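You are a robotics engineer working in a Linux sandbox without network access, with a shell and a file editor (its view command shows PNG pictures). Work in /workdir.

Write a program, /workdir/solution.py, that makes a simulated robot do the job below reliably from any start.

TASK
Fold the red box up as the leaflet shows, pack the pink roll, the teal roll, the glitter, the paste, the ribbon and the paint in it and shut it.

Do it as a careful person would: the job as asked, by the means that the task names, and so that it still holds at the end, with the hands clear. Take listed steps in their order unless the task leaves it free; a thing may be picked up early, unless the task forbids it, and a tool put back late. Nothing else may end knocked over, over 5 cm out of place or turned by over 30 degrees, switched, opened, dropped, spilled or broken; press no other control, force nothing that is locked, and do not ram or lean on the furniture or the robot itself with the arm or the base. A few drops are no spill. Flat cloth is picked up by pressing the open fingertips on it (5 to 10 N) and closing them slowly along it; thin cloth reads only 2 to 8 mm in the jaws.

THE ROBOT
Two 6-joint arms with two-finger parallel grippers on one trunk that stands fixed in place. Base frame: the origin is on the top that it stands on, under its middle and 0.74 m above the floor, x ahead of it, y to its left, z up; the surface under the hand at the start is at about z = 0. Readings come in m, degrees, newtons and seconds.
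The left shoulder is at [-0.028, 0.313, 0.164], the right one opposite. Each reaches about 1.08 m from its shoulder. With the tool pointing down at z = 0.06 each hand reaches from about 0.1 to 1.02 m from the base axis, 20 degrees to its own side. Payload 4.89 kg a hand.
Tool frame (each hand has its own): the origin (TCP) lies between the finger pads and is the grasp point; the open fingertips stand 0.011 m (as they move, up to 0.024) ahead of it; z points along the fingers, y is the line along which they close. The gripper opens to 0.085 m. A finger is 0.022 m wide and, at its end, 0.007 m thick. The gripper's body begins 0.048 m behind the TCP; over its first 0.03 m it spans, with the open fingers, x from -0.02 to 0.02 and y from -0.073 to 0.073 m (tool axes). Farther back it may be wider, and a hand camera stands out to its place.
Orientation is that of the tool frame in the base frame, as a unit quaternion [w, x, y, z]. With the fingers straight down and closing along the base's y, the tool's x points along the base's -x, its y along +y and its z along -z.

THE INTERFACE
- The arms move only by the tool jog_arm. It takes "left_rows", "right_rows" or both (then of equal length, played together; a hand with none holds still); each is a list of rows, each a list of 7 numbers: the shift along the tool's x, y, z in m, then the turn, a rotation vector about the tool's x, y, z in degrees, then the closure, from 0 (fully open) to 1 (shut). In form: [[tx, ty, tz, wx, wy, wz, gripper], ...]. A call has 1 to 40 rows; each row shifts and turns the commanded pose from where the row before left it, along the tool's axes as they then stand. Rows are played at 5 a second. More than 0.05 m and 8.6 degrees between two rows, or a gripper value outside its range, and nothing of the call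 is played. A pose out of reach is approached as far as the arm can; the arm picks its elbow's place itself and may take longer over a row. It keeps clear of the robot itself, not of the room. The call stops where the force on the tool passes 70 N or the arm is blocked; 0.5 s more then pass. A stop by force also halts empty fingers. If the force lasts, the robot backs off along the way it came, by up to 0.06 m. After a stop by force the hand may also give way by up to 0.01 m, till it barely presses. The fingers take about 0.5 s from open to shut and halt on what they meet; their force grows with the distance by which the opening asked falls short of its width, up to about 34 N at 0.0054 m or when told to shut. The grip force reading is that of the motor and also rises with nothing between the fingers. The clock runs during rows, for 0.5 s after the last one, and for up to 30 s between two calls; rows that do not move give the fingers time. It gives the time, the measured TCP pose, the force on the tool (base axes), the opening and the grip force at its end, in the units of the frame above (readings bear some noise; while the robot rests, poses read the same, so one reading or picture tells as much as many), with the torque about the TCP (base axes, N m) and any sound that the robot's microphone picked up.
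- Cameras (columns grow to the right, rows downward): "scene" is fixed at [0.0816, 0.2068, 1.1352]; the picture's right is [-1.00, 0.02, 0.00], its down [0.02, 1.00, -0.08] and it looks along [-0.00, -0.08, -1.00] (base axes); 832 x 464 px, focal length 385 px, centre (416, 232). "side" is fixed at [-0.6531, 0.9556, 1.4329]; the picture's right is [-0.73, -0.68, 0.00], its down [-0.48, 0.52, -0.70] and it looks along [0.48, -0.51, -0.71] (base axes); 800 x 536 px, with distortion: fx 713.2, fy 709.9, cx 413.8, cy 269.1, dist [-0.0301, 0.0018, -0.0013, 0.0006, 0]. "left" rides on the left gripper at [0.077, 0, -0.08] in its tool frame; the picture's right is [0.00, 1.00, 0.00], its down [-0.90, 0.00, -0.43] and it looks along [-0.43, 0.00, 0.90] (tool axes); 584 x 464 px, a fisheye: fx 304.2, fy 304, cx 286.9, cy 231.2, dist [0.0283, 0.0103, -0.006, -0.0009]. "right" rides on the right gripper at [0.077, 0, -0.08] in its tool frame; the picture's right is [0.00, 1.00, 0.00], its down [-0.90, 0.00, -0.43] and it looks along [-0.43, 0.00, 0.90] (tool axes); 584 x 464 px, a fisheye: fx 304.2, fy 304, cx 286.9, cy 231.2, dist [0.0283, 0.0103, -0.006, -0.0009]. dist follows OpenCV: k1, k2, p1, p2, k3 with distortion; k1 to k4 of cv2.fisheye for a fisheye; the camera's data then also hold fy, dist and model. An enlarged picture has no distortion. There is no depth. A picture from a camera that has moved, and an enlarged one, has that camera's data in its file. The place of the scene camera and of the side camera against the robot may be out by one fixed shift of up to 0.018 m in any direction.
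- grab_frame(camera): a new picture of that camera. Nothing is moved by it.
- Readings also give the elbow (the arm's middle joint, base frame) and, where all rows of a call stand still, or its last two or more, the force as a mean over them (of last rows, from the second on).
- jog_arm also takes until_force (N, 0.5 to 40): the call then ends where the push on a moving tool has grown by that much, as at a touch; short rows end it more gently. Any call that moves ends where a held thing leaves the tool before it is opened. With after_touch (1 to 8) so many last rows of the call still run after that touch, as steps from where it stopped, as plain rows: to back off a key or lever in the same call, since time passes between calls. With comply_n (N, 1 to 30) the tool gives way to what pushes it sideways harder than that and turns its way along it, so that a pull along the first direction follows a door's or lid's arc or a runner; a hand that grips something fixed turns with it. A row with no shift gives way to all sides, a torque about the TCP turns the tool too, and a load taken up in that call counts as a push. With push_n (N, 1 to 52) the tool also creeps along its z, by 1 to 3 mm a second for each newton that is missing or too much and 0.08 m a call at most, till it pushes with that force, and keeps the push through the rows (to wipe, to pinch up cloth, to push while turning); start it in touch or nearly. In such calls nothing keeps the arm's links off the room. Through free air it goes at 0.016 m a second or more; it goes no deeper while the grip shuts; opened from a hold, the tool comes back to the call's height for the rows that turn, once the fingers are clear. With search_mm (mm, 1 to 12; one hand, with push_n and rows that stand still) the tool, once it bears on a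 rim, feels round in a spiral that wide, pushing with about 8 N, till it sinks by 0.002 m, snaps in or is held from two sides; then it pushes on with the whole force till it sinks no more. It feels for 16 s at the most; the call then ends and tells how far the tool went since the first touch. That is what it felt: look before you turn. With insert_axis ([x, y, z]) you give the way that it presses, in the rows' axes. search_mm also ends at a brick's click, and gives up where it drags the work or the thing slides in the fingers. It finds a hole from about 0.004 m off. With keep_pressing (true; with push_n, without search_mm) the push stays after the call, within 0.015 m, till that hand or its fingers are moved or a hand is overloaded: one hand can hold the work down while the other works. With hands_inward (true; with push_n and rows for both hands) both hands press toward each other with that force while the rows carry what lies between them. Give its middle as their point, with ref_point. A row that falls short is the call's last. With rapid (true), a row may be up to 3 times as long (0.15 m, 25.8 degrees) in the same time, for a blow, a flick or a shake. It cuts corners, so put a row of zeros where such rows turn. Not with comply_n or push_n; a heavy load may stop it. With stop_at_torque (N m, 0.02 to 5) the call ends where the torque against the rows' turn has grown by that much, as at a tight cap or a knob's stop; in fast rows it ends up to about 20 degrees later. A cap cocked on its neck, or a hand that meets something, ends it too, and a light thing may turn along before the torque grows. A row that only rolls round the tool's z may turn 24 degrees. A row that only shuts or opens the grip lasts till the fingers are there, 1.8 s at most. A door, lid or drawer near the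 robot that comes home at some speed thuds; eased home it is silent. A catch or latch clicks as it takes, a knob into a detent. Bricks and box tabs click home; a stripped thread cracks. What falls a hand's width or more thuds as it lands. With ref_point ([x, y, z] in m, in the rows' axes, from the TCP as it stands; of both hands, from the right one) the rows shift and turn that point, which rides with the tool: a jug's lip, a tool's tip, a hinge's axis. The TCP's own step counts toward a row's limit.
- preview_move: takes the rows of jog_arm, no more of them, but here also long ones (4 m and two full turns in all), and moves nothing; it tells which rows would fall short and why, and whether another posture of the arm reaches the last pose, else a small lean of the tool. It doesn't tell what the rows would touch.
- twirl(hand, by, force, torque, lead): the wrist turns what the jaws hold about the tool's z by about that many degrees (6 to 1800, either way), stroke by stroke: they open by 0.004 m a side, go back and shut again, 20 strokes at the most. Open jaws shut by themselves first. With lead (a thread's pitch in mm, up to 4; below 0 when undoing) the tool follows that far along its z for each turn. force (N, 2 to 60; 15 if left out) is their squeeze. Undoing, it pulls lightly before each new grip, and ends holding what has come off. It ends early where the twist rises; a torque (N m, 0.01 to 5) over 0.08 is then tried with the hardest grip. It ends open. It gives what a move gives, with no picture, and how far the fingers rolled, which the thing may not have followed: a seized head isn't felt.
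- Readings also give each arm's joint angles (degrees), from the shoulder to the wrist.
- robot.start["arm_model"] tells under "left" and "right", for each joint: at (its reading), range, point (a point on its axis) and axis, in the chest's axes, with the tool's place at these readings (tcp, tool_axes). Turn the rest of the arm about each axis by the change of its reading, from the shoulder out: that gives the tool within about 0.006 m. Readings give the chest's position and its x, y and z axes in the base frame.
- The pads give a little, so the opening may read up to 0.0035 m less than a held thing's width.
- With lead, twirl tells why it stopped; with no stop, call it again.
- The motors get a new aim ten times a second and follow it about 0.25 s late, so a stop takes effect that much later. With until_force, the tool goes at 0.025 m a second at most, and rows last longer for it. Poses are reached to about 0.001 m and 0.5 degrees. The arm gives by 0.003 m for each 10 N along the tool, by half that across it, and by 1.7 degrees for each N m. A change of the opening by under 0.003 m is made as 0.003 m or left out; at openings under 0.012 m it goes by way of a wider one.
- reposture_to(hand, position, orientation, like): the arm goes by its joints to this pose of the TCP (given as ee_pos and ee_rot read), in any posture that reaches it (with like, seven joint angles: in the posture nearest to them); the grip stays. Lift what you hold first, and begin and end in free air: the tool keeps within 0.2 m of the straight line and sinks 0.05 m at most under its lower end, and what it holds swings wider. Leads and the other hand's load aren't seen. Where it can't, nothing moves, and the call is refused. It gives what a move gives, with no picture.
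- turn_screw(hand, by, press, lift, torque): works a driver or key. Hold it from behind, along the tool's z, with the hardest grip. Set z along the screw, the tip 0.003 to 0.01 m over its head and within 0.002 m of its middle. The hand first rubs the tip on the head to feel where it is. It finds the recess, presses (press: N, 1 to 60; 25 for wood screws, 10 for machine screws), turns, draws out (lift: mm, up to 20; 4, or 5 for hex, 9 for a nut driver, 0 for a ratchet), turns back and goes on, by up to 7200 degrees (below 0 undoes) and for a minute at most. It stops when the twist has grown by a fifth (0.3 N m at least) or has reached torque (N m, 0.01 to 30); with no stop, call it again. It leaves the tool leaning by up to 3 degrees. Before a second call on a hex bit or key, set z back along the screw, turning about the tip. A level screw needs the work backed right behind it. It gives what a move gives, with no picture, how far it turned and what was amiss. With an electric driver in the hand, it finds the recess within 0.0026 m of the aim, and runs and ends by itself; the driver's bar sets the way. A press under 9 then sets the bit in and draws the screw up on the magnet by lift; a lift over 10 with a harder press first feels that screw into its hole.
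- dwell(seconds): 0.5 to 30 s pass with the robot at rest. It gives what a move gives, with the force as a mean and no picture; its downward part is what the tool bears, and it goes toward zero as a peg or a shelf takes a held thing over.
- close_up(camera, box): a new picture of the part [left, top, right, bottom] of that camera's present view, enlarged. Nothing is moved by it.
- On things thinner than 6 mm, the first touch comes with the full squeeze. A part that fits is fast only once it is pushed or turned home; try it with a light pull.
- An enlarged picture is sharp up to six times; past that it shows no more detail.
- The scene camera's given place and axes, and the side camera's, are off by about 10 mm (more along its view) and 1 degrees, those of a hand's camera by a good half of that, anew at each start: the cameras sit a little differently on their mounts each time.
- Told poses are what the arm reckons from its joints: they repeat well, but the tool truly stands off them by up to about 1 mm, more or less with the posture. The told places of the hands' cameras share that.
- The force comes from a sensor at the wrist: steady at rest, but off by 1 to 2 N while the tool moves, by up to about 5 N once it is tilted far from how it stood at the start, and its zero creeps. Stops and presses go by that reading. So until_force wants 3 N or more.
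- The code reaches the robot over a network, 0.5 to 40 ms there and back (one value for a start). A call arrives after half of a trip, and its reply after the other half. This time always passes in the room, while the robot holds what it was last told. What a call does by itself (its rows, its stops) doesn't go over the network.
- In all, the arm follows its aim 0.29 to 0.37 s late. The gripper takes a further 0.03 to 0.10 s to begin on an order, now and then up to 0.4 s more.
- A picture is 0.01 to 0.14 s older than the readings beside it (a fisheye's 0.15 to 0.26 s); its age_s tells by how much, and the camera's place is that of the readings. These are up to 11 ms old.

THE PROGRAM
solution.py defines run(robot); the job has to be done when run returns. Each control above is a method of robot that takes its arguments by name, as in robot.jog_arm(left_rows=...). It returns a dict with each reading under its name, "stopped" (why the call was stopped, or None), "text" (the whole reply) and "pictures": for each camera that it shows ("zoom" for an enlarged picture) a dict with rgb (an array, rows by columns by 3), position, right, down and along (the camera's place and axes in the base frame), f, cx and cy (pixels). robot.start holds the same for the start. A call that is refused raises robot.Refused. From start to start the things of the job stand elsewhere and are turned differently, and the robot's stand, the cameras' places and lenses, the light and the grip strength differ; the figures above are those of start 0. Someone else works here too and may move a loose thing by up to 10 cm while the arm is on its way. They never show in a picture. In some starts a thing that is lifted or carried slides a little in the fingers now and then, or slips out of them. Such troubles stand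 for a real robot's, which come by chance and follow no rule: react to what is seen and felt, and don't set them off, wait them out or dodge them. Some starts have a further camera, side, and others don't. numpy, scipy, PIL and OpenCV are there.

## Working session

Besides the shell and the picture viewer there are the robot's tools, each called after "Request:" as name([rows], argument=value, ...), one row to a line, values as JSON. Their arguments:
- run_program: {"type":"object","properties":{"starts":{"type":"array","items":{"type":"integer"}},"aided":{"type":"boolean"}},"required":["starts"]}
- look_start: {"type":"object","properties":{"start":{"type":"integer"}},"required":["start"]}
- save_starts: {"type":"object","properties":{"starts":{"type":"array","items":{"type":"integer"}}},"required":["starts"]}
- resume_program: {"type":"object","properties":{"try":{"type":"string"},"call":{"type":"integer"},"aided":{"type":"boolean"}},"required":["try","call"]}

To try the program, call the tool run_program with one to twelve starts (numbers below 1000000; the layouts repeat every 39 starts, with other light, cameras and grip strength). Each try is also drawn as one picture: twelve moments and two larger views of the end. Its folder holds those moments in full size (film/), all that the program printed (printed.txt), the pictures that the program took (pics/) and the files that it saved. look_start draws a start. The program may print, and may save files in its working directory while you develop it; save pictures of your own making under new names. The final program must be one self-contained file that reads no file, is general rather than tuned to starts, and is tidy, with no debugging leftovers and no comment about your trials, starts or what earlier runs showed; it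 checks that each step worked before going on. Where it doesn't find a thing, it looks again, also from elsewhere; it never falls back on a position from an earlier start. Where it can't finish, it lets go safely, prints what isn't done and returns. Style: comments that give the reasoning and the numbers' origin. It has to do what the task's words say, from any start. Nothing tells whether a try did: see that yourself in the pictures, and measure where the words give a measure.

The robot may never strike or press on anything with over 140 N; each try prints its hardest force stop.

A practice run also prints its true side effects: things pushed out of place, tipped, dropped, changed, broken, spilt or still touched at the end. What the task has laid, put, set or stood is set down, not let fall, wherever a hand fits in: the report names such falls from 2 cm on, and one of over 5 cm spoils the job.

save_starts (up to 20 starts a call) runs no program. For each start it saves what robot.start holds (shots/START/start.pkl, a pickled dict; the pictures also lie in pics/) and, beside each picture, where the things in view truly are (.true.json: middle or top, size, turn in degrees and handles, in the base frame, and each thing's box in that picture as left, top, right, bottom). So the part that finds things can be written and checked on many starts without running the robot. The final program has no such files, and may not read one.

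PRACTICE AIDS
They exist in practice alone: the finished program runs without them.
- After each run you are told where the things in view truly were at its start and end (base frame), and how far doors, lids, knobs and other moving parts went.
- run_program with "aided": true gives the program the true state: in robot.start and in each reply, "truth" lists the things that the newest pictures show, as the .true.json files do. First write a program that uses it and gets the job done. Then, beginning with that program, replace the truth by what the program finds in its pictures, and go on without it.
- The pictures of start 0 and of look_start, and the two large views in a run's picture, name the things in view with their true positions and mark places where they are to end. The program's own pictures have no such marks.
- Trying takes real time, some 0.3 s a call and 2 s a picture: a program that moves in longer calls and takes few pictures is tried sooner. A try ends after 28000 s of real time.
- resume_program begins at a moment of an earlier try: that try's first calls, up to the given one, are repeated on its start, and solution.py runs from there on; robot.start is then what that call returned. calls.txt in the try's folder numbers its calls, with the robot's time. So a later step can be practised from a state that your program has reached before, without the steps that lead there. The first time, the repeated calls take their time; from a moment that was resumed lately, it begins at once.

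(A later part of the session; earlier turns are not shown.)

```bash
cd /workdir && cat p1_base.py
```

```text
from typing import NamedTuple

import cv2
import numpy as np
from scipy.ndimage import map_coordinates
from scipy.optimize import least_squares
from scipy.spatial.transform import Rotation

X, Y, Z = np.eye(3)
HANDS = ('left', 'right')


class Trouble(Exception):
    """A step did not work and could not be put right."""


def vec(*a):
    return np.array(a, float)


def sin(deg):
    return np.sin(np.radians(deg))


def cos(deg):
    return np.cos(np.radians(deg))


def unit(a):
    return a / (np.linalg.norm(a, axis=-1, keepdims=True) + 1e-12)


def turn(axis, deg):
    x, y, z = axis
    k = np.array([[0, -z, y], [z, 0, -x], [-y, x, 0]])
    return np.eye(3) + sin(deg) * k + (1 - cos(deg)) * k @ k


def azimuth(d):
    return np.degrees(np.arctan2(d[1], d[0]))


# ---------------------------------------------------------------- the card
# Flat blank in mm, measured in rectified pictures: u runs from the middle of
# the floor toward the lid, v to the left. The card is 3 thick and bends about
# its mid plane.
HALF = 1.5
FLOOR_U, FLOOR_V = 71.5, 86.4      # creases round the floor
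WALL = 51.0                        # height of a wall above its crease
EAR_U = 68.3                       # creases of the ears
FRONT_REACH = 106.5                # front crease to the inner wall's cut edge


def mirrored(half):
    return half + [(u, -v) for u, v in half[::-1]]


def panels():
    """name: (parent, point of the crease, direction away from it, outline, its cut edges)"""
    out = {'floor': (None, None, None, mirrored([(-FLOOR_U, FLOOR_V), (FLOOR_U, FLOOR_V)]), ())}
    rim = FLOOR_V + WALL
    ear = [(EAR_U, 90), (127.7, 90), (127.7, 125.5), (107.7, 135.5), (EAR_U, 135.5)]
    wing = [(130, 82), (131.5, 90), (137, 99.5), (152, 112), (177, 125), (234, 125), (250.6, 82)]
    for s, hand in zip((1, -1), HANDS):
        side = [(-EAR_U, FLOOR_V * s), (-EAR_U, rim * s), (EAR_U, rim * s), (EAR_U, FLOOR_V * s)]
        out[hand + ' side'] = ('floor', side[0], (0, s), side, (1,))
        for a, end in ((-1, ' front ear'), (1, ' back ear')):
            out[hand + end] = (hand + ' side', (EAR_U * a, 0), (a, 0),
                               [(u * a, v * s) for u, v in ear], (0, 1, 2, 3))
    for name, parent, near, far, cut in (
            ('front wall', 'floor', (-71.5, 86.5), (-122.5, 86.5), (0, 2)),
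            ('wall top', 'front wall', (-122.5, 83.4), (-128.8, 83.4), ()),
            ('inner wall', 'wall top', (-128.8, 83.4), (-178.0, 80.8), (0, 1, 2)),
            ('back wall', 'floor', (71.5, 86.0), (122.5, 86.0), (0, 2)),
            ('lid', 'back wall', (122.5, 82.0), (255.4, 82.0), ()),
            ('flap', 'lid', (255.4, 77.0), (299.7, 66.0), (0, 1, 2))):
        out[name] = (parent, near, (np.sign(near[0]), 0), mirrored([near, far]), cut)
    for s, hand in zip((1, -1), HANDS):
        out[hand + ' wing'] = ('lid', (0, 82 * s), (0, s), [(u, v * s) for u, v in wing], range(6))
    return out


PANELS = panels()
NAMES = list(PANELS)
OUTLINES = [np.array(PANELS[name][3], float) for name in NAMES]


def edge_samples():
    """Points every 5 mm along all outlines: place, outward normal, panel, whether the edge is cut."""
    rows = []
    for i, outline in enumerate(OUTLINES):
        for e, (a, b) in enumerate(zip(outline, np.roll(outline, -1, 0))):
            length = np.linalg.norm(b - a)
            normal = vec(b[1] - a[1], a[0] - b[0]) / length
            normal *= np.sign(normal @ (a - outline.mean(0)))
            count = max(1, int((length - 4) / 5))
            for t in (2 + (np.arange(count) + 0.5) * (length - 4) / count) / length:
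                p = a + (b - a) * t
                if p[0] > -177.9 or not 27 < abs(p[1]) < 67:      # the two tabs stand out there
                    rows.append([*p, 0, *normal, 0, i, e in PANELS[NAMES[i]][4]])
    rows = np.array(rows)
    return rows[:, :3], rows[:, 3:6], rows[:, 6].astype(int), rows[:, 7] > 0


EDGE_AT, EDGE_OUT, EDGE_OF, EDGE_CUT = edge_samples()


def frames(shape):
    """Rotation and shift of each panel, from flat (u, v, 0) to the base frame.

    A shape holds x, y, yaw and each crease's angle; z and pitch (about the
    front wall's foot) are for when the box is held up."""
    yaw = turn(Z, shape['yaw'])
    rot = yaw @ turn(Y, -shape.get('pitch', 0))
    middle = vec(shape['x'], shape['y'], shape.get('z', 0) + HALF)
    out = {'floor': (rot, middle + (yaw - rot) @ vec(-FLOOR_U - HALF, 0, -HALF))}
    for name, (parent, at, away, _, _) in PANELS.items():
        if parent:
            bend, at = turn((away[1], -away[0], 0), shape.get(name, 0)), vec(*at, 0)
            rot, shift = out[parent]
            out[name] = (rot @ bend, rot @ (at - bend @ at) + shift)
    return np.array([out[n][0] for n in NAMES]), np.array([out[n][1] for n in NAMES])


def place(frame, owner, points):
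    return np.einsum('nij,nj->ni', frame[0][owner], points) + frame[1][owner]


def first_hit(frame, eye, points, skip, margin):
    """Share of the way from the eye to each point at which card is first met (inf for never)."""
    first = np.full(len(points), np.inf)
    for i, (rot, shift, outline) in enumerate(zip(*frame, OUTLINES)):
        e, p = (eye - shift) @ rot, (points - shift) @ rot
        t = (e[2] - np.sign(e[2]) * HALF) / (e[2] - p[:, 2] + 1e-9)
        q = (e[:2] + t[:, None] * (p[:, :2] - e[:2]))[:, None] - outline
        d = unit(np.roll(outline, -1, 0) - outline)
        side = d[:, 0] * q[..., 1] - d[:, 1] * q[..., 0]
        hit = ((side > -margin).all(1) | (side < margin).all(1)) & (t > 0) & (skip != i)
        first[hit] = np.minimum(first, t)[hit]
    return first


# ---------------------------------------------------------------- seeing
class Camera:
    """What stays the same for a hand's camera: its colour cast and how it sits off its told place."""

    def __init__(self, picture):
        # The start picture shows mostly table and walls, which are near grey.
        rgb = picture['rgb'][::4, ::4].reshape(-1, 3).astype(np.float32)
        level = rgb.sum(1)
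        self.gain = 150 / np.median(rgb[level > np.percentile(level, 55)], 0)
        self.mount = np.zeros(6)      # shift in mm and turn in degrees, in its own axes


class View:
    def __init__(self, picture, camera):
        self.lens, self.camera = picture, camera
        self.told = np.array(picture['position']) * 1000
        u, _, v = np.linalg.svd(np.array([picture[k] for k in ('right', 'down', 'along')]).T)
        self.axes = u @ v
        self.rgb = cv2.GaussianBlur(picture['rgb'].astype(np.float32), (0, 0), 0.7) * camera.gain
        self.red = self.rgb[..., 0] - self.rgb[..., 1]
        self.light = self.rgb[..., 0] + self.rgb[..., 1] + 10

    def eye(self):
        return self.told + self.axes @ self.camera.mount[:3]

    def project(self, points):
        axes = self.axes @ Rotation.from_rotvec(self.camera.mount[3:], degrees=True).as_matrix()
        d, c = (points - self.eye()) @ axes, self.lens
        r = np.hypot(d[..., 0], d[..., 1]) + 1e-9
        t = np.minimum(np.arctan2(r, d[..., 2]), 1.4)
        scale = t * np.polyval([*c['dist'][::-1], 1], t * t) / r
        return np.stack([c['cx'] + c['f'] * d[..., 0] * scale, c['cy'] + c['fy'] * d[..., 1] * scale], -1)

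    def inside(self, uv):
        return ((uv > 6) & (uv < vec(*self.red.shape[::-1]) - 7)).all(-1)

    @staticmethod
    def sample(image, uv):
        return map_coordinates(image, [uv[..., 1], uv[..., 0]], order=1, mode='nearest')

    def outline(self, shape):
        """Points where red should end in this view: panel, place in it, place in the room, way out."""
        frame, eye = frames(shape), self.eye()
        rot, middle = frame[0][EDGE_OF], place(frame, EDGE_OF, EDGE_AT)
        ray = unit(eye - middle)
        facing = (ray * rot[:, :, 2]).sum(1)
        outward = np.einsum('nij,nj->ni', rot, EDGE_OUT)
        across = unit(np.cross(np.cross(outward, rot[:, :, 2]), ray))
        across *= np.sign((across * outward).sum(1))[:, None]
        # A cut edge is not red, so red ends at the face turned to us. A bent
        # crease is round and red, and shows only against the background.
        offset = np.where(EDGE_CUT[:, None], np.sign(facing)[:, None] * rot[:, :, 2], across) * HALF
        points = middle + offset
        keep = (abs(facing) > 0.2) & self.inside(self.project(points))
        keep &= np.where(EDGE_CUT, first_hit(frame, eye, points, EDGE_OF, 2) > 0.98,
                         np.isinf(first_hit(frame, eye, points + 3 * across, -1, 0.5)))
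        local = EDGE_AT + np.einsum('nji,nj->ni', rot, offset)
        return EDGE_OF[keep], local[keep], points[keep], across[keep]

    def match(self, shape, reach):
        """Look across the expected outline, up to reach mm, for the nearest step from red to not red."""
        owner, local, points, across = self.outline(shape)
        uv = self.project(points)
        normal = self.project(points + across) - uv
        span = np.clip(reach * np.linalg.norm(normal, axis=1), 2.5, 30)
        normal = unit(normal)
        steps = np.arange(-span.max(initial=1) - 4, span.max(initial=1) + 4, 0.5)
        line = uv[:, None] + steps[None, :, None] * normal[:, None]
        red, light = self.sample(self.red, line), self.sample(self.light, line)
        inner, outer = np.s_[:, :-11], np.s_[:, 11:]      # 2.5 px to either side
        half = (red[inner] + red[outer]) / 2
        before, after = red[:, 5:-6] - half, red[:, 6:-5] - half
        at = steps[5:-6] + 0.5 * before / np.maximum(before - after, 1e-6)
        # Card reads 0.45 or more in red / light, all else under 0.3; the black fingers are no edge.
        good = ((before > 0) & (after <= 0) & (red[inner] > 0.35 * light[inner])
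                & (red[outer] < 0.27 * light[outer]) & (red[inner] - red[outer] > 20)
                & (light[outer] > 90) & (abs(at) < span[:, None]))
        best = np.argmin(np.where(good, abs(at), 1e9), 1)
        row = np.arange(len(best))
        hit = good[row, best]
        return owner[hit], local[hit], normal[hit], (uv + at[row, best][:, None] * normal)[hit]

    def clashes(self, shape):
        """For points 7 mm to either side of the outline: whether their colour speaks against this shape."""
        frame, eye = frames(shape), self.eye()
        points = np.vstack([place(frame, EDGE_OF, EDGE_AT + side * EDGE_OUT) for side in (-7, 7)])
        points = points[self.inside(self.project(points))]
        red, light = (self.sample(image, self.project(points)) for image in (self.red, self.light))
        card = np.isfinite(first_hit(frame, eye, points, -1, -3)) & (light > 90)
        bare = np.isinf(first_hit(frame, eye, points, -1, 4)) & (light > 90)
        return np.r_[(red < 0.15 * light)[card] & (light > 200)[card], (red > 0.35 * light)[bare]]

    def rims(self, shape, panel):
        """Score for a panel that stands before red: its cut edge should show there as a line that is not red."""
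        frame, eye = frames(shape), self.eye()
        pick = EDGE_CUT & (EDGE_OF == NAMES.index(panel))
        rot, points = frame[0][NAMES.index(panel)], place(frame, EDGE_OF[pick], EDGE_AT[pick])
        seen = ((unit(eye - points) * (EDGE_OUT[pick] @ rot.T)).sum(1) > 0.4) & self.inside(self.project(points))
        points = points[seen & (first_hit(frame, eye, points, EDGE_OF[pick], 1) > 0.98)]
        uv = self.project(points[:, None] + vec(-6, -1.5, 0, 1.5, 6)[:, None] * rot[:, 2])
        red = self.sample(self.red, uv) > 0.33 * self.sample(self.light, uv)
        return (red[:, 0] & red[:, 4] & ~red[:, 2]).sum() - red.all(1).sum()

    def misses(self, frame, matched):
        owner, local, normal, uv = matched
        return ((self.project(place(frame, owner, local)) - uv) * normal).sum(1)


def fit(views, shape, spread, calibrate=(), reaches=(8, 4, 2.5, 2)):
    """Adjust the entries of shape named in spread (their uncertainty), and the given cameras' mounts.

    Returns the new shape and, for each panel, how many outline points agree with it."""
    shape, names = dict(shape), list(spread)
    prior = np.r_[[shape.get(n, 0) for n in names], np.zeros(6 * len(calibrate))]
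    # A hand's camera is told to about 5 mm (more along its view) and 0.6 degrees; an edge is found to half a pixel.
    sigma = np.r_[list(spread.values()), [5, 5, 10, 0.6, 0.6, 0.6] * len(calibrate)]
    x = np.concatenate([prior[:len(names)]] + [c.mount for c in calibrate])

    def apply(x):
        shape.update(zip(names, x))
        for camera, mount in zip(calibrate, x[len(names):].reshape(-1, 6)):
            camera.mount = mount.copy()
        return frames(shape)

    def residuals(x):
        frame = apply(x)
        miss = np.concatenate([v.misses(frame, m) for v, m in zip(views, matches)]) / slack
        return np.r_[slack * np.sign(miss) * np.sqrt(np.log1p(miss ** 2)), 0.5 * (x - prior) / sigma]      # Cauchy loss

    for reach in reaches:
        apply(x)
        matches, slack = [v.match(shape, reach) for v in views], max(0.5, reach / 4)
        x = least_squares(residuals, x, x_scale=sigma, max_nfev=8).x
    frame = apply(x)
    agree = np.concatenate([m[0][abs(v.misses(frame, m)) < 1.5] for v, m in zip(views, matches)])
    return shape, dict(zip(NAMES, np.bincount(agree, minlength=len(NAMES))))


def scan(views, shape, name, values):
    """The shape with the value of one crease that the pictures bear out best."""
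    return max(({**shape, name: a} for a in values),
               key=lambda s: sum(len(v.match(s, 4)[0]) - v.clashes(s).sum() + 2 * v.rims(s, name) for v in views))
```

```bash
cd /workdir && cat p2_arms.py
```

```text
# ---------------------------------------------------------------- the arms
def pointing(camera, lean=0, toward=0):
    """Tool axes: fingers down, the camera at one azimuth, the hand leaning toward another."""
    return turn((-sin(toward), cos(toward), 0), lean) @ turn(Z, camera + 180) @ np.diag([-1., 1, -1])


def tip_ahead(gap):
    """The fingers swing on 57 mm links: their tips are 11 mm ahead of the TCP open, 24 shut."""
    return np.sqrt(57.15 ** 2 - (gap / 2 - 5) ** 2) - 33.25


class Pose(NamedTuple):
    at: np.ndarray        # TCP in mm
    axes: np.ndarray
    gap: float = 0        # opening asked of the fingers
    pace: float = 45      # mm a row on the way here

    def moved(self, shift):
        return self._replace(at=self.at + shift)

    def backed(self, way):
        return self.moved(-way * self.axes[:, 2])

    def opened(self, gap):
        return self._replace(gap=gap)

    def slowly(self, pace):
        return self._replace(pace=pace)


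def balls(links):
    """Cover (start, end, radius) links with balls: rows of x, y, z, radius."""
    return np.array([[*p, radius] for a, b, radius in links
                     for p in np.linspace(a, b, int(np.linalg.norm(b - a) / radius * 2) + 2)])


def between(a, b):
    return (np.linalg.norm(a[:, None, :3] - b[:, :3], axis=2) - a[:, None, 3] - b[:, 3]).min()


# The post that carries the scene camera, measured in the pictures like the room below.
POST = balls([(vec(0, 0, 0), vec(0, 0, 50), 55), (vec(-30, 0, 100), vec(50, 0, 100), 40),
              (vec(0, 0, 100), vec(-100, 0, 800), 35)])


def arm_body(hand, pose):
    """Balls round an arm in this pose, and how far it is from its limits and from itself.

    The link lengths are those of arm_model; the left arm is the right one's mirror image."""
    flip = vec(1, -1 if hand == 'left' else 1, 1)
    p, (x, y, z), foot = pose.at * flip, pose.axes.T * flip, vec(60, -420, 164)
    third = p - 242 * z
    heading = azimuth(third - foot) - np.degrees(np.arcsin(min(1, 134 / np.hypot(*(third - foot)[:2]))))
    ahead, aside = vec(cos(heading), sin(heading), 0), vec(-sin(heading), cos(heading), 0)
    link = unit(np.cross(z, aside))
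    second = third - 100 * link
    first = second - 134 * aside
    r = first - foot
    bend = np.degrees(np.arccos(np.clip((r @ r - 425 ** 2 - 392 ** 2) / (2 * 425 * 392), -1, 1)))
    lift = azimuth((r[2], r @ ahead)) - azimuth((425 + 392 * cos(bend), 392 * sin(bend)))
    elbow = foot + 425 * (sin(lift) * ahead + cos(lift) * Z)
    roll = azimuth((-link @ x, np.cross(x, link) @ z))
    root = balls([(foot - 164 * Z, foot + 20 * Z, 65), (foot + 40 * aside, foot + 160 * aside, 60),
                  (foot + 138 * aside, elbow + 138 * aside, 55)])
    fore = balls([(elbow + 10 * aside, elbow + 160 * aside, 62), (elbow + 7 * aside, first + 7 * aside, 42)])
    wrist = balls([(first - 15 * aside, second - 7 * aside, 43), (second - 15 * link, third, 43),
                   (third - 15 * z, third + 100 * z, 43)])
    tool = balls([(p - 140 * z, p - 85 * z, 40), (p - 65 * z - 45 * y, p - 65 * z + 45 * y, 20),
                  (p - 88 * z + 40 * x, p - 88 * z + 80 * x, 20), (p - 40 * z, p - 10 * z, 15)])
    spare = min(5 * (160 - bend), 3 * (bend - 15), 2 * (174 - abs(roll)), 3 * (72 - 90 + np.degrees(np.arccos(abs(z @ aside)))),
                between(root, np.vstack([wrist, tool])), between(fore, tool))
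    return np.vstack([root, fore, wrist, tool]) * [*flip, 1], spare


def room_gap(body):
    """Distance to the walls, the shelf, the standing leaflet, the table and the post."""
    x, y, z, radius = body.T
    shelf = np.hypot(np.maximum(520 - x, 0), np.maximum(470 - z, 0))
    face = np.max([0.4 * z - 0.92 * (x - 305), z - 270, x - 560, 0 * x], 0)
    leaflet = np.hypot(face, np.maximum(np.interp(x, (305, 420), (225, 190)) - y, 0))
    table = np.where(radius < 44, z + 15 * (radius < 16), np.inf)      # the fingers may come down to it
    return min((np.min([y + 540, 735 - x, shelf, leaflet, table], 0) - radius).min(), between(body, POST))


def clearance(poses):
    """The least room in mm that the arms have in these poses."""
    bodies, spares = zip(*(arm_body(hand, pose) for hand, pose in poses.items()))
    return min(*spares, *map(room_gap, bodies), between(*bodies) if len(bodies) > 1 else np.inf)


def lean_and_roll(hand, axes):
    """The tool's lean as a rotation vector, and the camera's azimuth as the wrist has to wind to it."""
    axis = np.cross(-Z, axes[:, 2])
    lean = azimuth((-axes[2, 2], np.linalg.norm(axis)))
    least = -50 if hand == 'left' else -310      # the last joint's two ends meet about there
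    roll = azimuth(turn(unit(axis), -lean) @ axes[:, 0])
    return vec(*unit(axis)[:2] * lean, (roll - least) % 360 + least)


def stride(hand, start, end):
    """The poses, one a row, that lead from start to end."""
    a, b = lean_and_roll(hand, start.axes), lean_and_roll(hand, end.axes)
    swing = np.degrees(Rotation.from_matrix(start.axes.T @ end.axes).magnitude())
    if swing < 40:
        b[2] = a[2] + (b[2] - a[2] + 180) % 360 - 180
    if swing > 8.4:
        swing = np.linalg.norm((b - a)[:2]) + abs(b - a)[2]
    count = int(np.ceil(max(0.1, np.linalg.norm(end.at - start.at) / end.pace - 1e-6, swing / 8.4)))
    poses = []
    for share in np.arange(1, count + 1) / count:
        *lean, roll = a + (b - a) * share
        axes = turn(unit(vec(*lean, 0)), np.hypot(*lean)) @ pointing(roll)
        poses.append(Pose(start.at + (end.at - start.at) * share, axes, end.gap))
    return poses


class Arms:
    def __init__(self, robot):
        self.robot, self.reply, self.heard = robot, robot.start, ''
        self.aim = {hand: self.measured(hand) for hand in HANDS}

    def measured(self, hand):
        w, *xyz = self.reply[hand + '_ee_rot']
        return Pose(vec(*self.reply[hand + '_ee_pos']) * 1000, Rotation.from_quat([*xyz, w]).as_matrix(),
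                    float(np.clip(self.reply[hand + '_grip_width'] * 1000, 0, 85)))

    def force(self, hand):
        return vec(*self.reply[hand + '_wrist_force'])

    def plan(self, ways):
        """Rows of poses for both hands together, and the least room along them."""
        paths = {}
        for hand in HANDS:
            paths[hand] = [self.aim[hand]]
            for pose in ways.get(hand, ()):
                paths[hand] += stride(hand, paths[hand][-1], pose)
        count = max(map(len, paths.values()))
        rows = [{hand: path[min(i, len(path) - 1)] for hand, path in paths.items()} for i in range(1, count)]
        return rows, min(map(clearance, rows[::-2]), default=np.inf)

    def move(self, rest=0, **ways):
        """Take each named hand through its poses; two rows of rest let it settle for a reading or picture."""
        rows, room = self.plan(ways)
        if room < min(-5, clearance(self.aim) - 1):
            raise Trouble('there is no room for the arms')
        rows += (rows[-1:] or [dict(self.aim)]) * rest
        for first in range(0, len(rows), 40):
            steps = {hand + '_rows': [self.step(hand, row[hand]) for row in rows[first:first + 40]] for hand in ways}
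            self.note(self.robot.jog_arm(**steps))

    def travel(self, **ways):
        """A move through free air: where the arms would meet, one of them sets out later."""
        options = [{**ways, late: [self.aim[late]] * wait + ways[late]} for wait in (0, 4, 8, 16) for late in ways]
        self.move(2, **max(options, key=lambda option: min(self.plan(option)[1], 15)))

    def go(self, hand, *poses, rest=0):
        self.move(rest, **{hand: poses})

    def step(self, hand, pose):
        last, self.aim[hand] = self.aim[hand], pose
        swing = Rotation.from_matrix(last.axes.T @ pose.axes).as_rotvec(degrees=True)
        return [*map(float, [*(pose.at - last.at) @ last.axes / 1000, *swing, 1 - pose.gap / 85])]

    def note(self, reply):
        self.reply = reply
        self.heard += reply['text']
        # A hand that presses as hard as we ever ask stands 12 mm off its aim.
        astray = any(np.linalg.norm(self.measured(h).at - self.aim[h].at) > 20 for h in HANDS)
        if reply['stopped'] or astray:
            self.aim = {h: self.measured(h).opened(self.aim[h].gap) for h in HANDS}
            raise Trouble('an arm was stopped: ' + (reply['stopped'] or 'it fell short'))

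    def wait(self, seconds):
        self.note(self.robot.dwell(seconds=seconds))
```

```bash
cd /workdir && cat p3_tray.py
```

```text
# ---------------------------------------------------------------- poses by the box
OTHER = dict(zip(HANDS, HANDS[::-1]))
SIGN = {'left': 1, 'right': -1}
# Where the blank is worked on: here both arms get at all of it, between the post and the leaflet.
BENCH = dict(x=274, y=50, yaw=-8)
WIDE = (20, 14, 8, 4, 2.5, 2)      # mm, round by round, for a fit that starts far off
HOVER = 105       # fingertip height that clears the raised walls
LOCKED = {'front wall': 90, 'wall top': 81, 'inner wall': 99, 'left side': 89, 'right side': 89,
          'left front ear': 90, 'right front ear': 90}
EAR_ANGLES = (*range(92, 70, -4), *range(48, -20, -12))
SETTLE = 4        # seconds for a crease to take its set; it then keeps 0.58 of the angle it was held at


def on_panel(shape, panel, point, axes, gap=0, corner=(0, 0)):
    """Pose that brings the fingertips (or that corner of them, in tool x and y) to a point of a panel."""
    rot, shift = (part[NAMES.index(panel)] for part in frames(shape))
    return Pose(rot @ (point - axes @ vec(*corner, tip_ahead(gap))) + shift, rot @ axes, gap)


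def by_box(shape, point, axes, gap=0, corner=(0, 0)):
    """The same for a point (u, v, height above the table)."""
    return on_panel(shape, 'floor', point - HALF * Z, axes, gap, corner)


def sweep(shape, count, **goal):
    """Shapes in equal steps toward the goal; spaces in the names of creases are written as _."""
    goal = {name.replace('_', ' '): value for name, value in goal.items()}
    return [{**shape, **{n: shape.get(n, 0) + (v - shape.get(n, 0)) * i / count for n, v in goal.items()}}
            for i in range(1, count + 1)]


def search(view, shape, reach, swing):
    """The place and yaw near the given ones at which red lies within the card's outline and not outside it."""
    frame = frames({**shape, 'x': 0, 'y': 0, 'yaw': 0})
    points = np.vstack([place(frame, EDGE_OF[::3], (EDGE_AT + side * EDGE_OUT)[::3]) for side in (-8, 8)])
    weight = np.where(np.isfinite(first_hit(frame, 300 * Z, points, -1, 0)), 1, -1)
    # Dark things (the post, the fingers) may hide the card, so they count neither way.
    red = np.where(view.red > 0.35 * view.light, 1, -1.0 * (view.light > 150)).astype(np.float32)
    best = vec(shape['x'], shape['y'], shape['yaw'])
    for step, twist, count in ((16, 6, max(reach // 16, swing // 6)), (5, 2, 4)):
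        cover = cv2.GaussianBlur(red, (0, 0), step / 3)
        span = np.arange(-count, count + 1)
        shifts = np.array([(x, y, 0) for x in span * step for y in span * step]) + vec(*best[:2], 0)
        yaws = best[2] + span * twist
        score = [view.sample(cover, view.project(shifts[:, None] + points @ turn(Z, a).T)) @ weight for a in yaws]
        i, j = np.unravel_index(np.argmax(score), np.shape(score))
        best = vec(*shifts[j, :2], yaws[i])
    return {**shape, **dict(zip(('x', 'y', 'yaw'), best))}


# ---------------------------------------------------------------- the tray
class Tray:
    """Finds the blank and folds its lower part, steps 2 to 6 of the leaflet."""

    def __init__(self, robot):
        self.robot, self.arms = robot, Arms(robot)
        self.cameras = {hand: Camera(robot.start['pictures'][hand]) for hand in HANDS}
        self.shape = dict(x=200, y=50, yaw=0)      # only the middle of the first search

    def angle(self, crease):
        return self.shape.get(crease, 0)

    def finger(self, point, axes, gap=0, corner=(0, 0)):
        return by_box(self.shape, vec(*point), axes, gap, corner)

    def stands_at(self, spot):
        off = vec(*[self.shape[k] - spot[k] for k in spot])
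        return np.hypot(*off[:2]) < 11 and abs(off[2]) < 5

    def view(self, hand):
        return View(self.robot.grab_frame(camera=hand)['pictures'][hand], self.cameras[hand])

    def track(self, views, unknown=(), calibrate=(), reaches=(7, 3.5, 2)):
        """Fit the shape to these views; unknown maps creases to the angles to try. Tells if it fits."""
        shape = self.shape
        for crease in unknown:
            shape = scan(views, shape, crease, unknown[crease])
        # Ears show only against red and the wall top is too narrow, so their angles are not refined.
        spread = {n: 10 if n in unknown else 2 for n in NAMES
                  if (shape.get(n) or n in unknown) and not n.endswith(('ear', 'top'))}
        mounts = [camera.mount for camera in calibrate]
        shape, agree = fit(views, shape, {'x': 8, 'y': 8, 'yaw': 2, **spread}, calibrate, reaches)
        # Shadows and cut edges make up to 4 % of the points clash, a shift by some centimetres 10 % or more.
        good = sum(agree.values()) >= 30 and np.concatenate([v.clashes(shape) for v in views]).mean() < 0.08
        if good:
            self.shape = shape
        else:
            for camera, mount in zip(calibrate, mounts):
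                camera.mount = mount
        return good

    def look(self, hands=HANDS, unknown=(), **how):
        if not self.track([self.view(hand) for hand in hands], unknown, **how):
            raise Trouble('the box is not as it should be')

    def gauge(self, hand, crease, angles):
        """While the box is held down, only the crease that was worked on needs a look."""
        views = [self.view(hand)]
        self.shape = fit(views, scan(views, self.shape, crease, angles), {crease: 10})[0]

    def survey(self, unknown=(), calibrate=()):
        """Look for the box from high above, if need be from further places. Gives the view."""
        for at, camera in ((vec(270, 20, 240), 250), (vec(230, -60, 270), 200), (vec(250, 110, 290), 100)):
            self.arms.travel(left=[Pose(at, pointing(camera), 85)], right=[Pose(vec(450, -260, 240), pointing(-40))])
            view, known = self.view('left'), self.shape
            self.shape = search(view, known, 150, 50)
            if self.track([view], unknown, calibrate, WIDE):
                return view
            self.shape = known
        raise Trouble('the box is not to be seen')

    def withdraw(self):
        """Open whatever is pinched, then draw both hands back along their fingers and up."""
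        ways = {}
        for hand, aim in self.arms.aim.items():
            aim = aim.opened(max(aim.gap, self.arms.measured(hand).gap + 12) if self.arms.measured(hand).gap > 1.5 else 0)
            out = aim.backed(50).slowly(12)
            ways[hand] = [aim] * 3 + [out, out.moved(Z * max(0, 150 - out.at[2])).slowly(30)] if aim.at[2] < 260 else [aim]
        self.arms.move(**ways)

    def ensure(self, crease, least, step, *args):
        """Repeat a step till the crease is seen to stay at that angle; after trouble, find the box anew."""
        for _ in range(4):
            try:
                if self.angle(crease) < least:
                    step(*args)
            except Trouble as trouble:
                print(f'{crease}: {trouble}')
                self.withdraw()
                self.survey({crease: EAR_ANGLES if crease.endswith('ear') else range(0, 95, 4)})
            if self.angle(crease) >= least:
                return
        raise Trouble(f'the {crease} does not stay folded')

    def drag_tips(self, shape, z):
        return {'left': by_box(shape, vec(25, -50, z), pointing(120)),
                'right': by_box(shape, vec(225, -50, z + 1), pointing(-60, 10, -45))}

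    def calibrate(self):
        """Views of the still flat card from different sides show how the cameras sit on their mounts."""
        for _ in range(3):
            views = [self.survey((), [self.cameras['left']])]
            self.arms.travel(**{hand: [pose] for hand, pose in self.drag_tips(self.shape, HOVER).items()})
            if self.track(views + [self.view(hand) for hand in HANDS], (), list(self.cameras.values()), WIDE):
                return
        raise Trouble('the box does not keep still')

    def to_bench(self):
        """Two fingertips pressed on floor and lid slide and turn the blank to the bench."""
        for _ in range(3):
            if self.stands_at(BENCH):
                return
            self.arms.travel(**{hand: [pose] for hand, pose in self.drag_tips(self.shape, HOVER).items()})
            self.look()
            # The card creeps under the fingers: it follows 94 % of their way and 80 % of their turn.
            goal = {k: self.shape[k] + (BENCH[k] - self.shape[k]) / share for k, share in zip(BENCH, (0.94, 0.94, 0.8))}
            start = self.drag_tips(self.shape, 3)
            self.press(start, 13)
            sunk = {hand: self.arms.aim[hand].at - start[hand].at for hand in HANDS}
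            way = max(np.linalg.norm(pose.at - start[hand].at) for hand, pose in self.drag_tips(goal, 3).items())
            path = [self.drag_tips(shape, 3) for shape in sweep(self.shape, int(way / 6) + 1, **goal)]
            self.arms.move(1, **{hand: [step[hand].moved(sunk[hand]) for step in path] for hand in HANDS})
            self.let_up(*HANDS)
            self.shape.update(BENCH)
            self.look(reaches=WIDE)

    def press(self, touching, force, **others):
        """Press these hands down from the poses in which they just touch; the arm gives 1 mm for 3 N."""
        idle = {hand: self.arms.force(hand) for hand in touching}
        self.arms.move(2, **others, **{hand: [pose.moved(5 * Z).slowly(25), pose.moved(-Z * force / 3.3).slowly(4)]
                                       for hand, pose in touching.items()})
        for hand in touching:
            for _ in range(3):
                missing = force - (self.arms.force(hand) - idle[hand])[2]
                if abs(missing) < force / 4:
                    break
                self.arms.go(hand, self.arms.aim[hand].moved(-Z * np.clip(missing / 3, -4, 3)), rest=2)
            else:
                raise Trouble('the card is not under the finger')

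    def rise(self, hand):
        aim = self.arms.aim[hand]
        return [aim.moved(12 * Z).slowly(6), aim.moved(Z * max(12, HOVER + 25 - aim.at[2]))]

    def let_up(self, *hands):
        self.arms.move(2, **{hand: self.rise(hand) for hand in hands})

    def begin(self, hand, start, holder, force=20, push=None):
        """Bring one hand over its start and hold the floor down with the other, after a last look.

        start and holder give the poses for the shape as it then is; push is the way the card will be pushed."""
        arms, other = self.arms, OTHER[hand]
        self.to_bench()
        arms.travel(**{hand: [start().moved(HOVER * Z)], other: [holder().moved(HOVER * Z)]})
        self.look()
        idle = arms.force(other)
        self.press({other: holder()}, force, **{hand: [start().slowly(25)]})
        if push is not None:
            # A pressing arm also shoves sideways (it gives 1 mm for 5 N there); turn that against the push.
            astray = arms.force(other) - idle - 6 * turn(Z, self.shape['yaw']) @ push
            arms.go(other, arms.aim[other].moved(astray * (X + Y) / 5))

    def holder(self, u, v, camera, lean, toward):
        """The holding hand leans away from the other one, and so touches with a corner."""
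        return lambda: self.finger((u, v, 3 + 9 * sin(lean)), pointing(camera, lean, toward))

    def peg(self, crease, out, camera_in=False):
        """Poses of the shut fingers, narrow side first, with their leading corner r out from a crease and z up."""
        axes = pointing(azimuth(out) + 180 * camera_in, 1.5, azimuth(-out))
        return lambda r, z: self.finger(crease + r * out + z * Z, axes, corner=(11 if camera_in else -11, 0))

    def swing_up(self, hand, peg, depth, push, angle):
        """Stand the peg on the table, push it against a flat panel's cut edge and let friction carry that up.

        The crease wants 3.5 N at the edge and the pads' friction is 0.6; the push has a reserve for
        the 1 mm (5 N) by which the arm may stray from the arc."""
        arms, clear = self.arms, depth + 4
        idle, outward = arms.force(hand), unit(peg(1, 0).at - peg(0, 0).at)
        for z in (-1, -2.5, -4):
            # The table is hard: met at more than 5 mm a second, it stops the arm.
            arms.go(hand, peg(clear, z + 3.5).slowly(2.5), peg(clear, z).slowly(0.9), rest=2)
            if (weight := (arms.force(hand) - idle)[2]) > 1.5:
                break
        z += (weight - 1) / 3.5      # barely on the table: under more than 6 N the tip would judder as it slides
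        r = depth - 1.5
        arms.go(hand, peg(clear, z), peg(r, z).slowly(1.5), rest=2)
        while (missing := push - (arms.force(hand) - idle) @ outward) > 1.5 and r > depth - 7:
            r -= np.clip(missing / 4.5, 0.5, 2)
            arms.go(hand, peg(r, z), rest=2)
        arms.go(hand, *[peg(r - depth * (1 - cos(a)) + 0.7 * sin(a), z + (depth - 2) * sin(a))
                        for a in (3, *range(7, angle + 1, 6))])

    def carry_up(self, hand, peg, r, z, give, angle):
        """The same for an edge that is already z above the table; the radius gives that much under the load."""
        below, radius, first = min(z - 3, 15), np.hypot(r, z), azimuth((r, z))
        arc = [(radius - np.interp(a - first, (0, 15), (1.5, give)), a) for a in np.arange(first, angle, 4)]
        self.arms.go(hand, peg(r + 5, z - below).slowly(25), peg(r, z - below).slowly(3),
                     *[peg(c * cos(a), c * sin(a) - below) for c, a in arc])

    def fold_side(self, hand):
        """Step 2. It has to end nearly upright, or its ears would stand far above the wall top. From 135
        degrees on they bear on the card, and much past 144 they would be bent backward."""
        s, name = SIGN[hand], hand + ' side'
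        peg = self.peg(vec(-55 if s > 0 else 52, FLOOR_V * s, 0), s * Y, s > 0)
        # The holder stands nearly in line with the push, or the blank would turn about it.
        holder = self.holder(-35, -55, -40, 20, -60) if s > 0 else self.holder(45, 40, 140, 16, 145)
        self.begin(hand, lambda: peg(WALL + 4, 5), holder, 32, -s * Y)

        def face(a):
            return peg(38 * cos(a) + HALF * sin(a), HALF + 38 * sin(a) - HALF * cos(a)).slowly(6)

        if self.angle(name) < 9:
            self.swing_up(hand, peg, WALL, 15, 55)
        else:
            self.carry_up(hand, peg, WALL * cos(self.angle(name)), WALL * sin(self.angle(name)), 2.5, 62)
        self.arms.go(hand, peg(15, 37).slowly(5), *map(face, np.linspace(90, 144, 9)))
        self.arms.wait(SETTLE)
        self.arms.go(hand, *[face(a).slowly(12) for a in np.linspace(144, 80, 5)[1:]], peg(25, 42).slowly(15))
        self.let_up(*HANDS)
        self.look(unknown={name: range(0, 100, 5), f'{hand} front ear': range(0, -45, -10), f'{hand} back ear': range(0, -45, -10)})

    def fold_ear(self, side, end):
        """Step 3. The left hand sweeps the front ears in, the right hand the back ones."""
        s, a = SIGN[side], -1 if end == 'front' else 1
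        hand = 'left' if a < 0 else 'right'

        def behind(angle, gap=0):
            """The finger behind the ear, 36 mm from its crease and 20 up; it is 22 by 26 thick there."""
            wall = turn(X, -s * (90 - self.angle(side + ' side')))
            axes = pointing(-90 * a, np.interp(angle, (0, 80), (12 * (a < 0), 0)))      # leans off the post
            along, out = wall @ vec(a * cos(angle), -s * sin(angle), 0), wall @ vec(a * sin(angle), s * cos(angle), 0)
            thick = 11 * abs(out @ axes[:, 0]) + 13 * abs(out @ axes[:, 1]) + max(0, -30 * out[2])
            crease = vec(EAR_U * a, FLOOR_V * s, HALF) + 20 * wall @ Z
            return self.finger(crease + 36 * along + (thick + HALF + gap) * out, axes)

        def beside(u, v):
            return self.finger((u, v * s, 28), pointing(-90)).slowly(15)

        name = f'{side} {end} ear'
        holder = self.holder(55, -15 * s, 0, 22, 0) if a < 0 else self.holder(-28, -25 * s, 150, 20, 160)
        self.begin(hand, lambda: behind(-10, 7), holder)
        self.arms.go(hand, *map(behind, range(-2, 150, 10)))
        self.arms.wait(SETTLE - 1)
        self.arms.go(hand, *map(behind, np.linspace(125, 60, 4)))
        if end == 'back':
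            # The sweeps drag the side back by some 8 degrees, where friction in its crease keeps it.
            self.arms.go(hand, beside(108, 118), beside(55, 118), beside(55, 97).slowly(6), rest=1)
            self.arms.go(hand, beside(55, 112).slowly(6))
            self.shape[side + ' side'] += 6
        self.let_up(*HANDS)
        self.look(unknown={name: EAR_ANGLES})

    def front_edge(self):
        """How far out from the front crease and how high the inner wall's cut edge lies."""
        frame = frames({**self.shape, 'x': 0, 'y': 0, 'yaw': 0})
        u, _, z = place(frame, [NAMES.index('inner wall')], vec(-FLOOR_U - FRONT_REACH, 0, -HALF)[None])[0]
        return -u - FLOOR_U, z

    def raise_front(self):
        """Step 4. Lifted by its far edge, the whole front would kink and slip off the peg. So the
        inner wall is first given a slight set, till the peg can stand well below that edge."""
        peg, inner = self.peg(vec(-FLOOR_U, 30, 0), -X, True), FRONT_REACH - WALL
        self.begin('left', lambda: peg(FRONT_REACH + 4, 5), self.holder(35, 25, 0, 22, 0), 30, X)
        for _ in range(3):
            if self.front_edge()[1] > 8:
                break
            self.swing_up('left', lambda r, z: peg(WALL + r, z), inner, 13, 43)
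            self.arms.wait(SETTLE - 1)
            self.arms.go('left', peg(FRONT_REACH + 4, 34).slowly(6), peg(FRONT_REACH + 4, 60), rest=2)
            self.gauge('left', 'wall top', range(0, 40, 3))
            self.arms.go('left', peg(FRONT_REACH + 4, 8).slowly(25), rest=2)
        self.carry_up('left', peg, *self.front_edge(), 5, 64)
        self.arms.go('left', peg(20, 76).slowly(6), peg(-8, 76).slowly(6))
        self.arms.wait(SETTLE - 2)
        self.arms.go('left', peg(65, 72).slowly(15), peg(70, 120), rest=2)
        self.gauge('left', 'front wall', range(0, 80, 3))

    def roll_front(self):
        """Steps 5 and 6. Shut fingers lay the inner wall over the ears (an open finger would curl up
        under that load); then one pushes it down inside while the other keeps the front wall up."""
        def inner(u, z, gap=0, lean=0):
            """The pad of the inner finger at u and z."""
            return self.finger((u, 12, z), pointing(90, lean, 180), gap, (0, gap / 2))

        def path(*keys):
            """Short steps through these keys, so that the fingers keep time with the arm."""
            return [inner(*key) for a, b in zip(keys, keys[1:])
                    for key in np.linspace(a, b, int(np.abs(np.subtract(a, b)).max() / 4.5) + 2)[1:]]

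        arms = self.arms
        if self.angle('front wall') < 35:
            self.raise_front()
        else:
            self.begin('left', lambda: inner(-150, 72), self.holder(35, 25, 0, 22, 0), 25)
        # An inner wall that is well bent already would pass under the high way.
        way = ([(-105, 60), (-58, 62)] if self.angle('inner wall') > 45 else
               [(-105, 80), (-78, 90), (-65, 88), (-53, 82), (-44, 72)])
        # Pressed straight down, the ears would jam; rocking the wall lets them slide and draw the sides up.
        arms.go('left', inner(-150, 120), inner(-150, 72).slowly(25), inner(*way[0]).slowly(10),
                *path(*way, (-39, 60), (-38, 54), (-50, 55), (-38, 51), (-50, 53), (-58, 62)), rest=1)
        truth(self)
        arms.go('left', *path((-58, 62, 0, 0), (-58, 62, 46, 5), (-58, 61, 50, 25), (-40, 50, 38, 25),
                              (-45, 35, 31, 13), (-47, 24, 28, 0)), rest=1)
        truth(self)
        # The hand rises as it shuts, so that the tabs can ride over the floor to their slots.
        arms.heard = ''
        arms.go('left', *[inner(gap - 73.5, z, gap) for gap, z in ((22, 23), (17, 24.5), (13, 25.5)) for _ in range(2)],
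                inner(-63.7, 25.5, 9.3).opened(0), rest=3)
        truth(self)
        # The other hand presses on the wall top. The tabs go home once the squeeze is eased to some 6 N,
        # which still keeps them over their slots.
        top = self.finger((-67, -66, 57), pointing(-90, 20, -90), corner=(11, 0))
        arms.go('right', *self.rise('right'), top.moved(vec(30, -20, 45)), top.moved(20 * Z))
        self.press({'right': top}, 36, left=[inner(-63.7, 21, 9.3).opened(0).slowly(2)])
        truth(self)
        arms.go('left', arms.aim['left'].opened(6.5), rest=2)
        if 'click' not in arms.heard:
            arms.go('right', arms.aim['right'].moved(-4 * Z).slowly(2), rest=2)
        arms.go('left', *[inner(-56, 24, 25)] * 2, inner(-56, 70, 25).slowly(20))
        self.let_up(*HANDS)
        if 'click' in arms.heard:
            self.shape.update(LOCKED)
        self.look(unknown={'front wall': range(90, 30, -6)})
```

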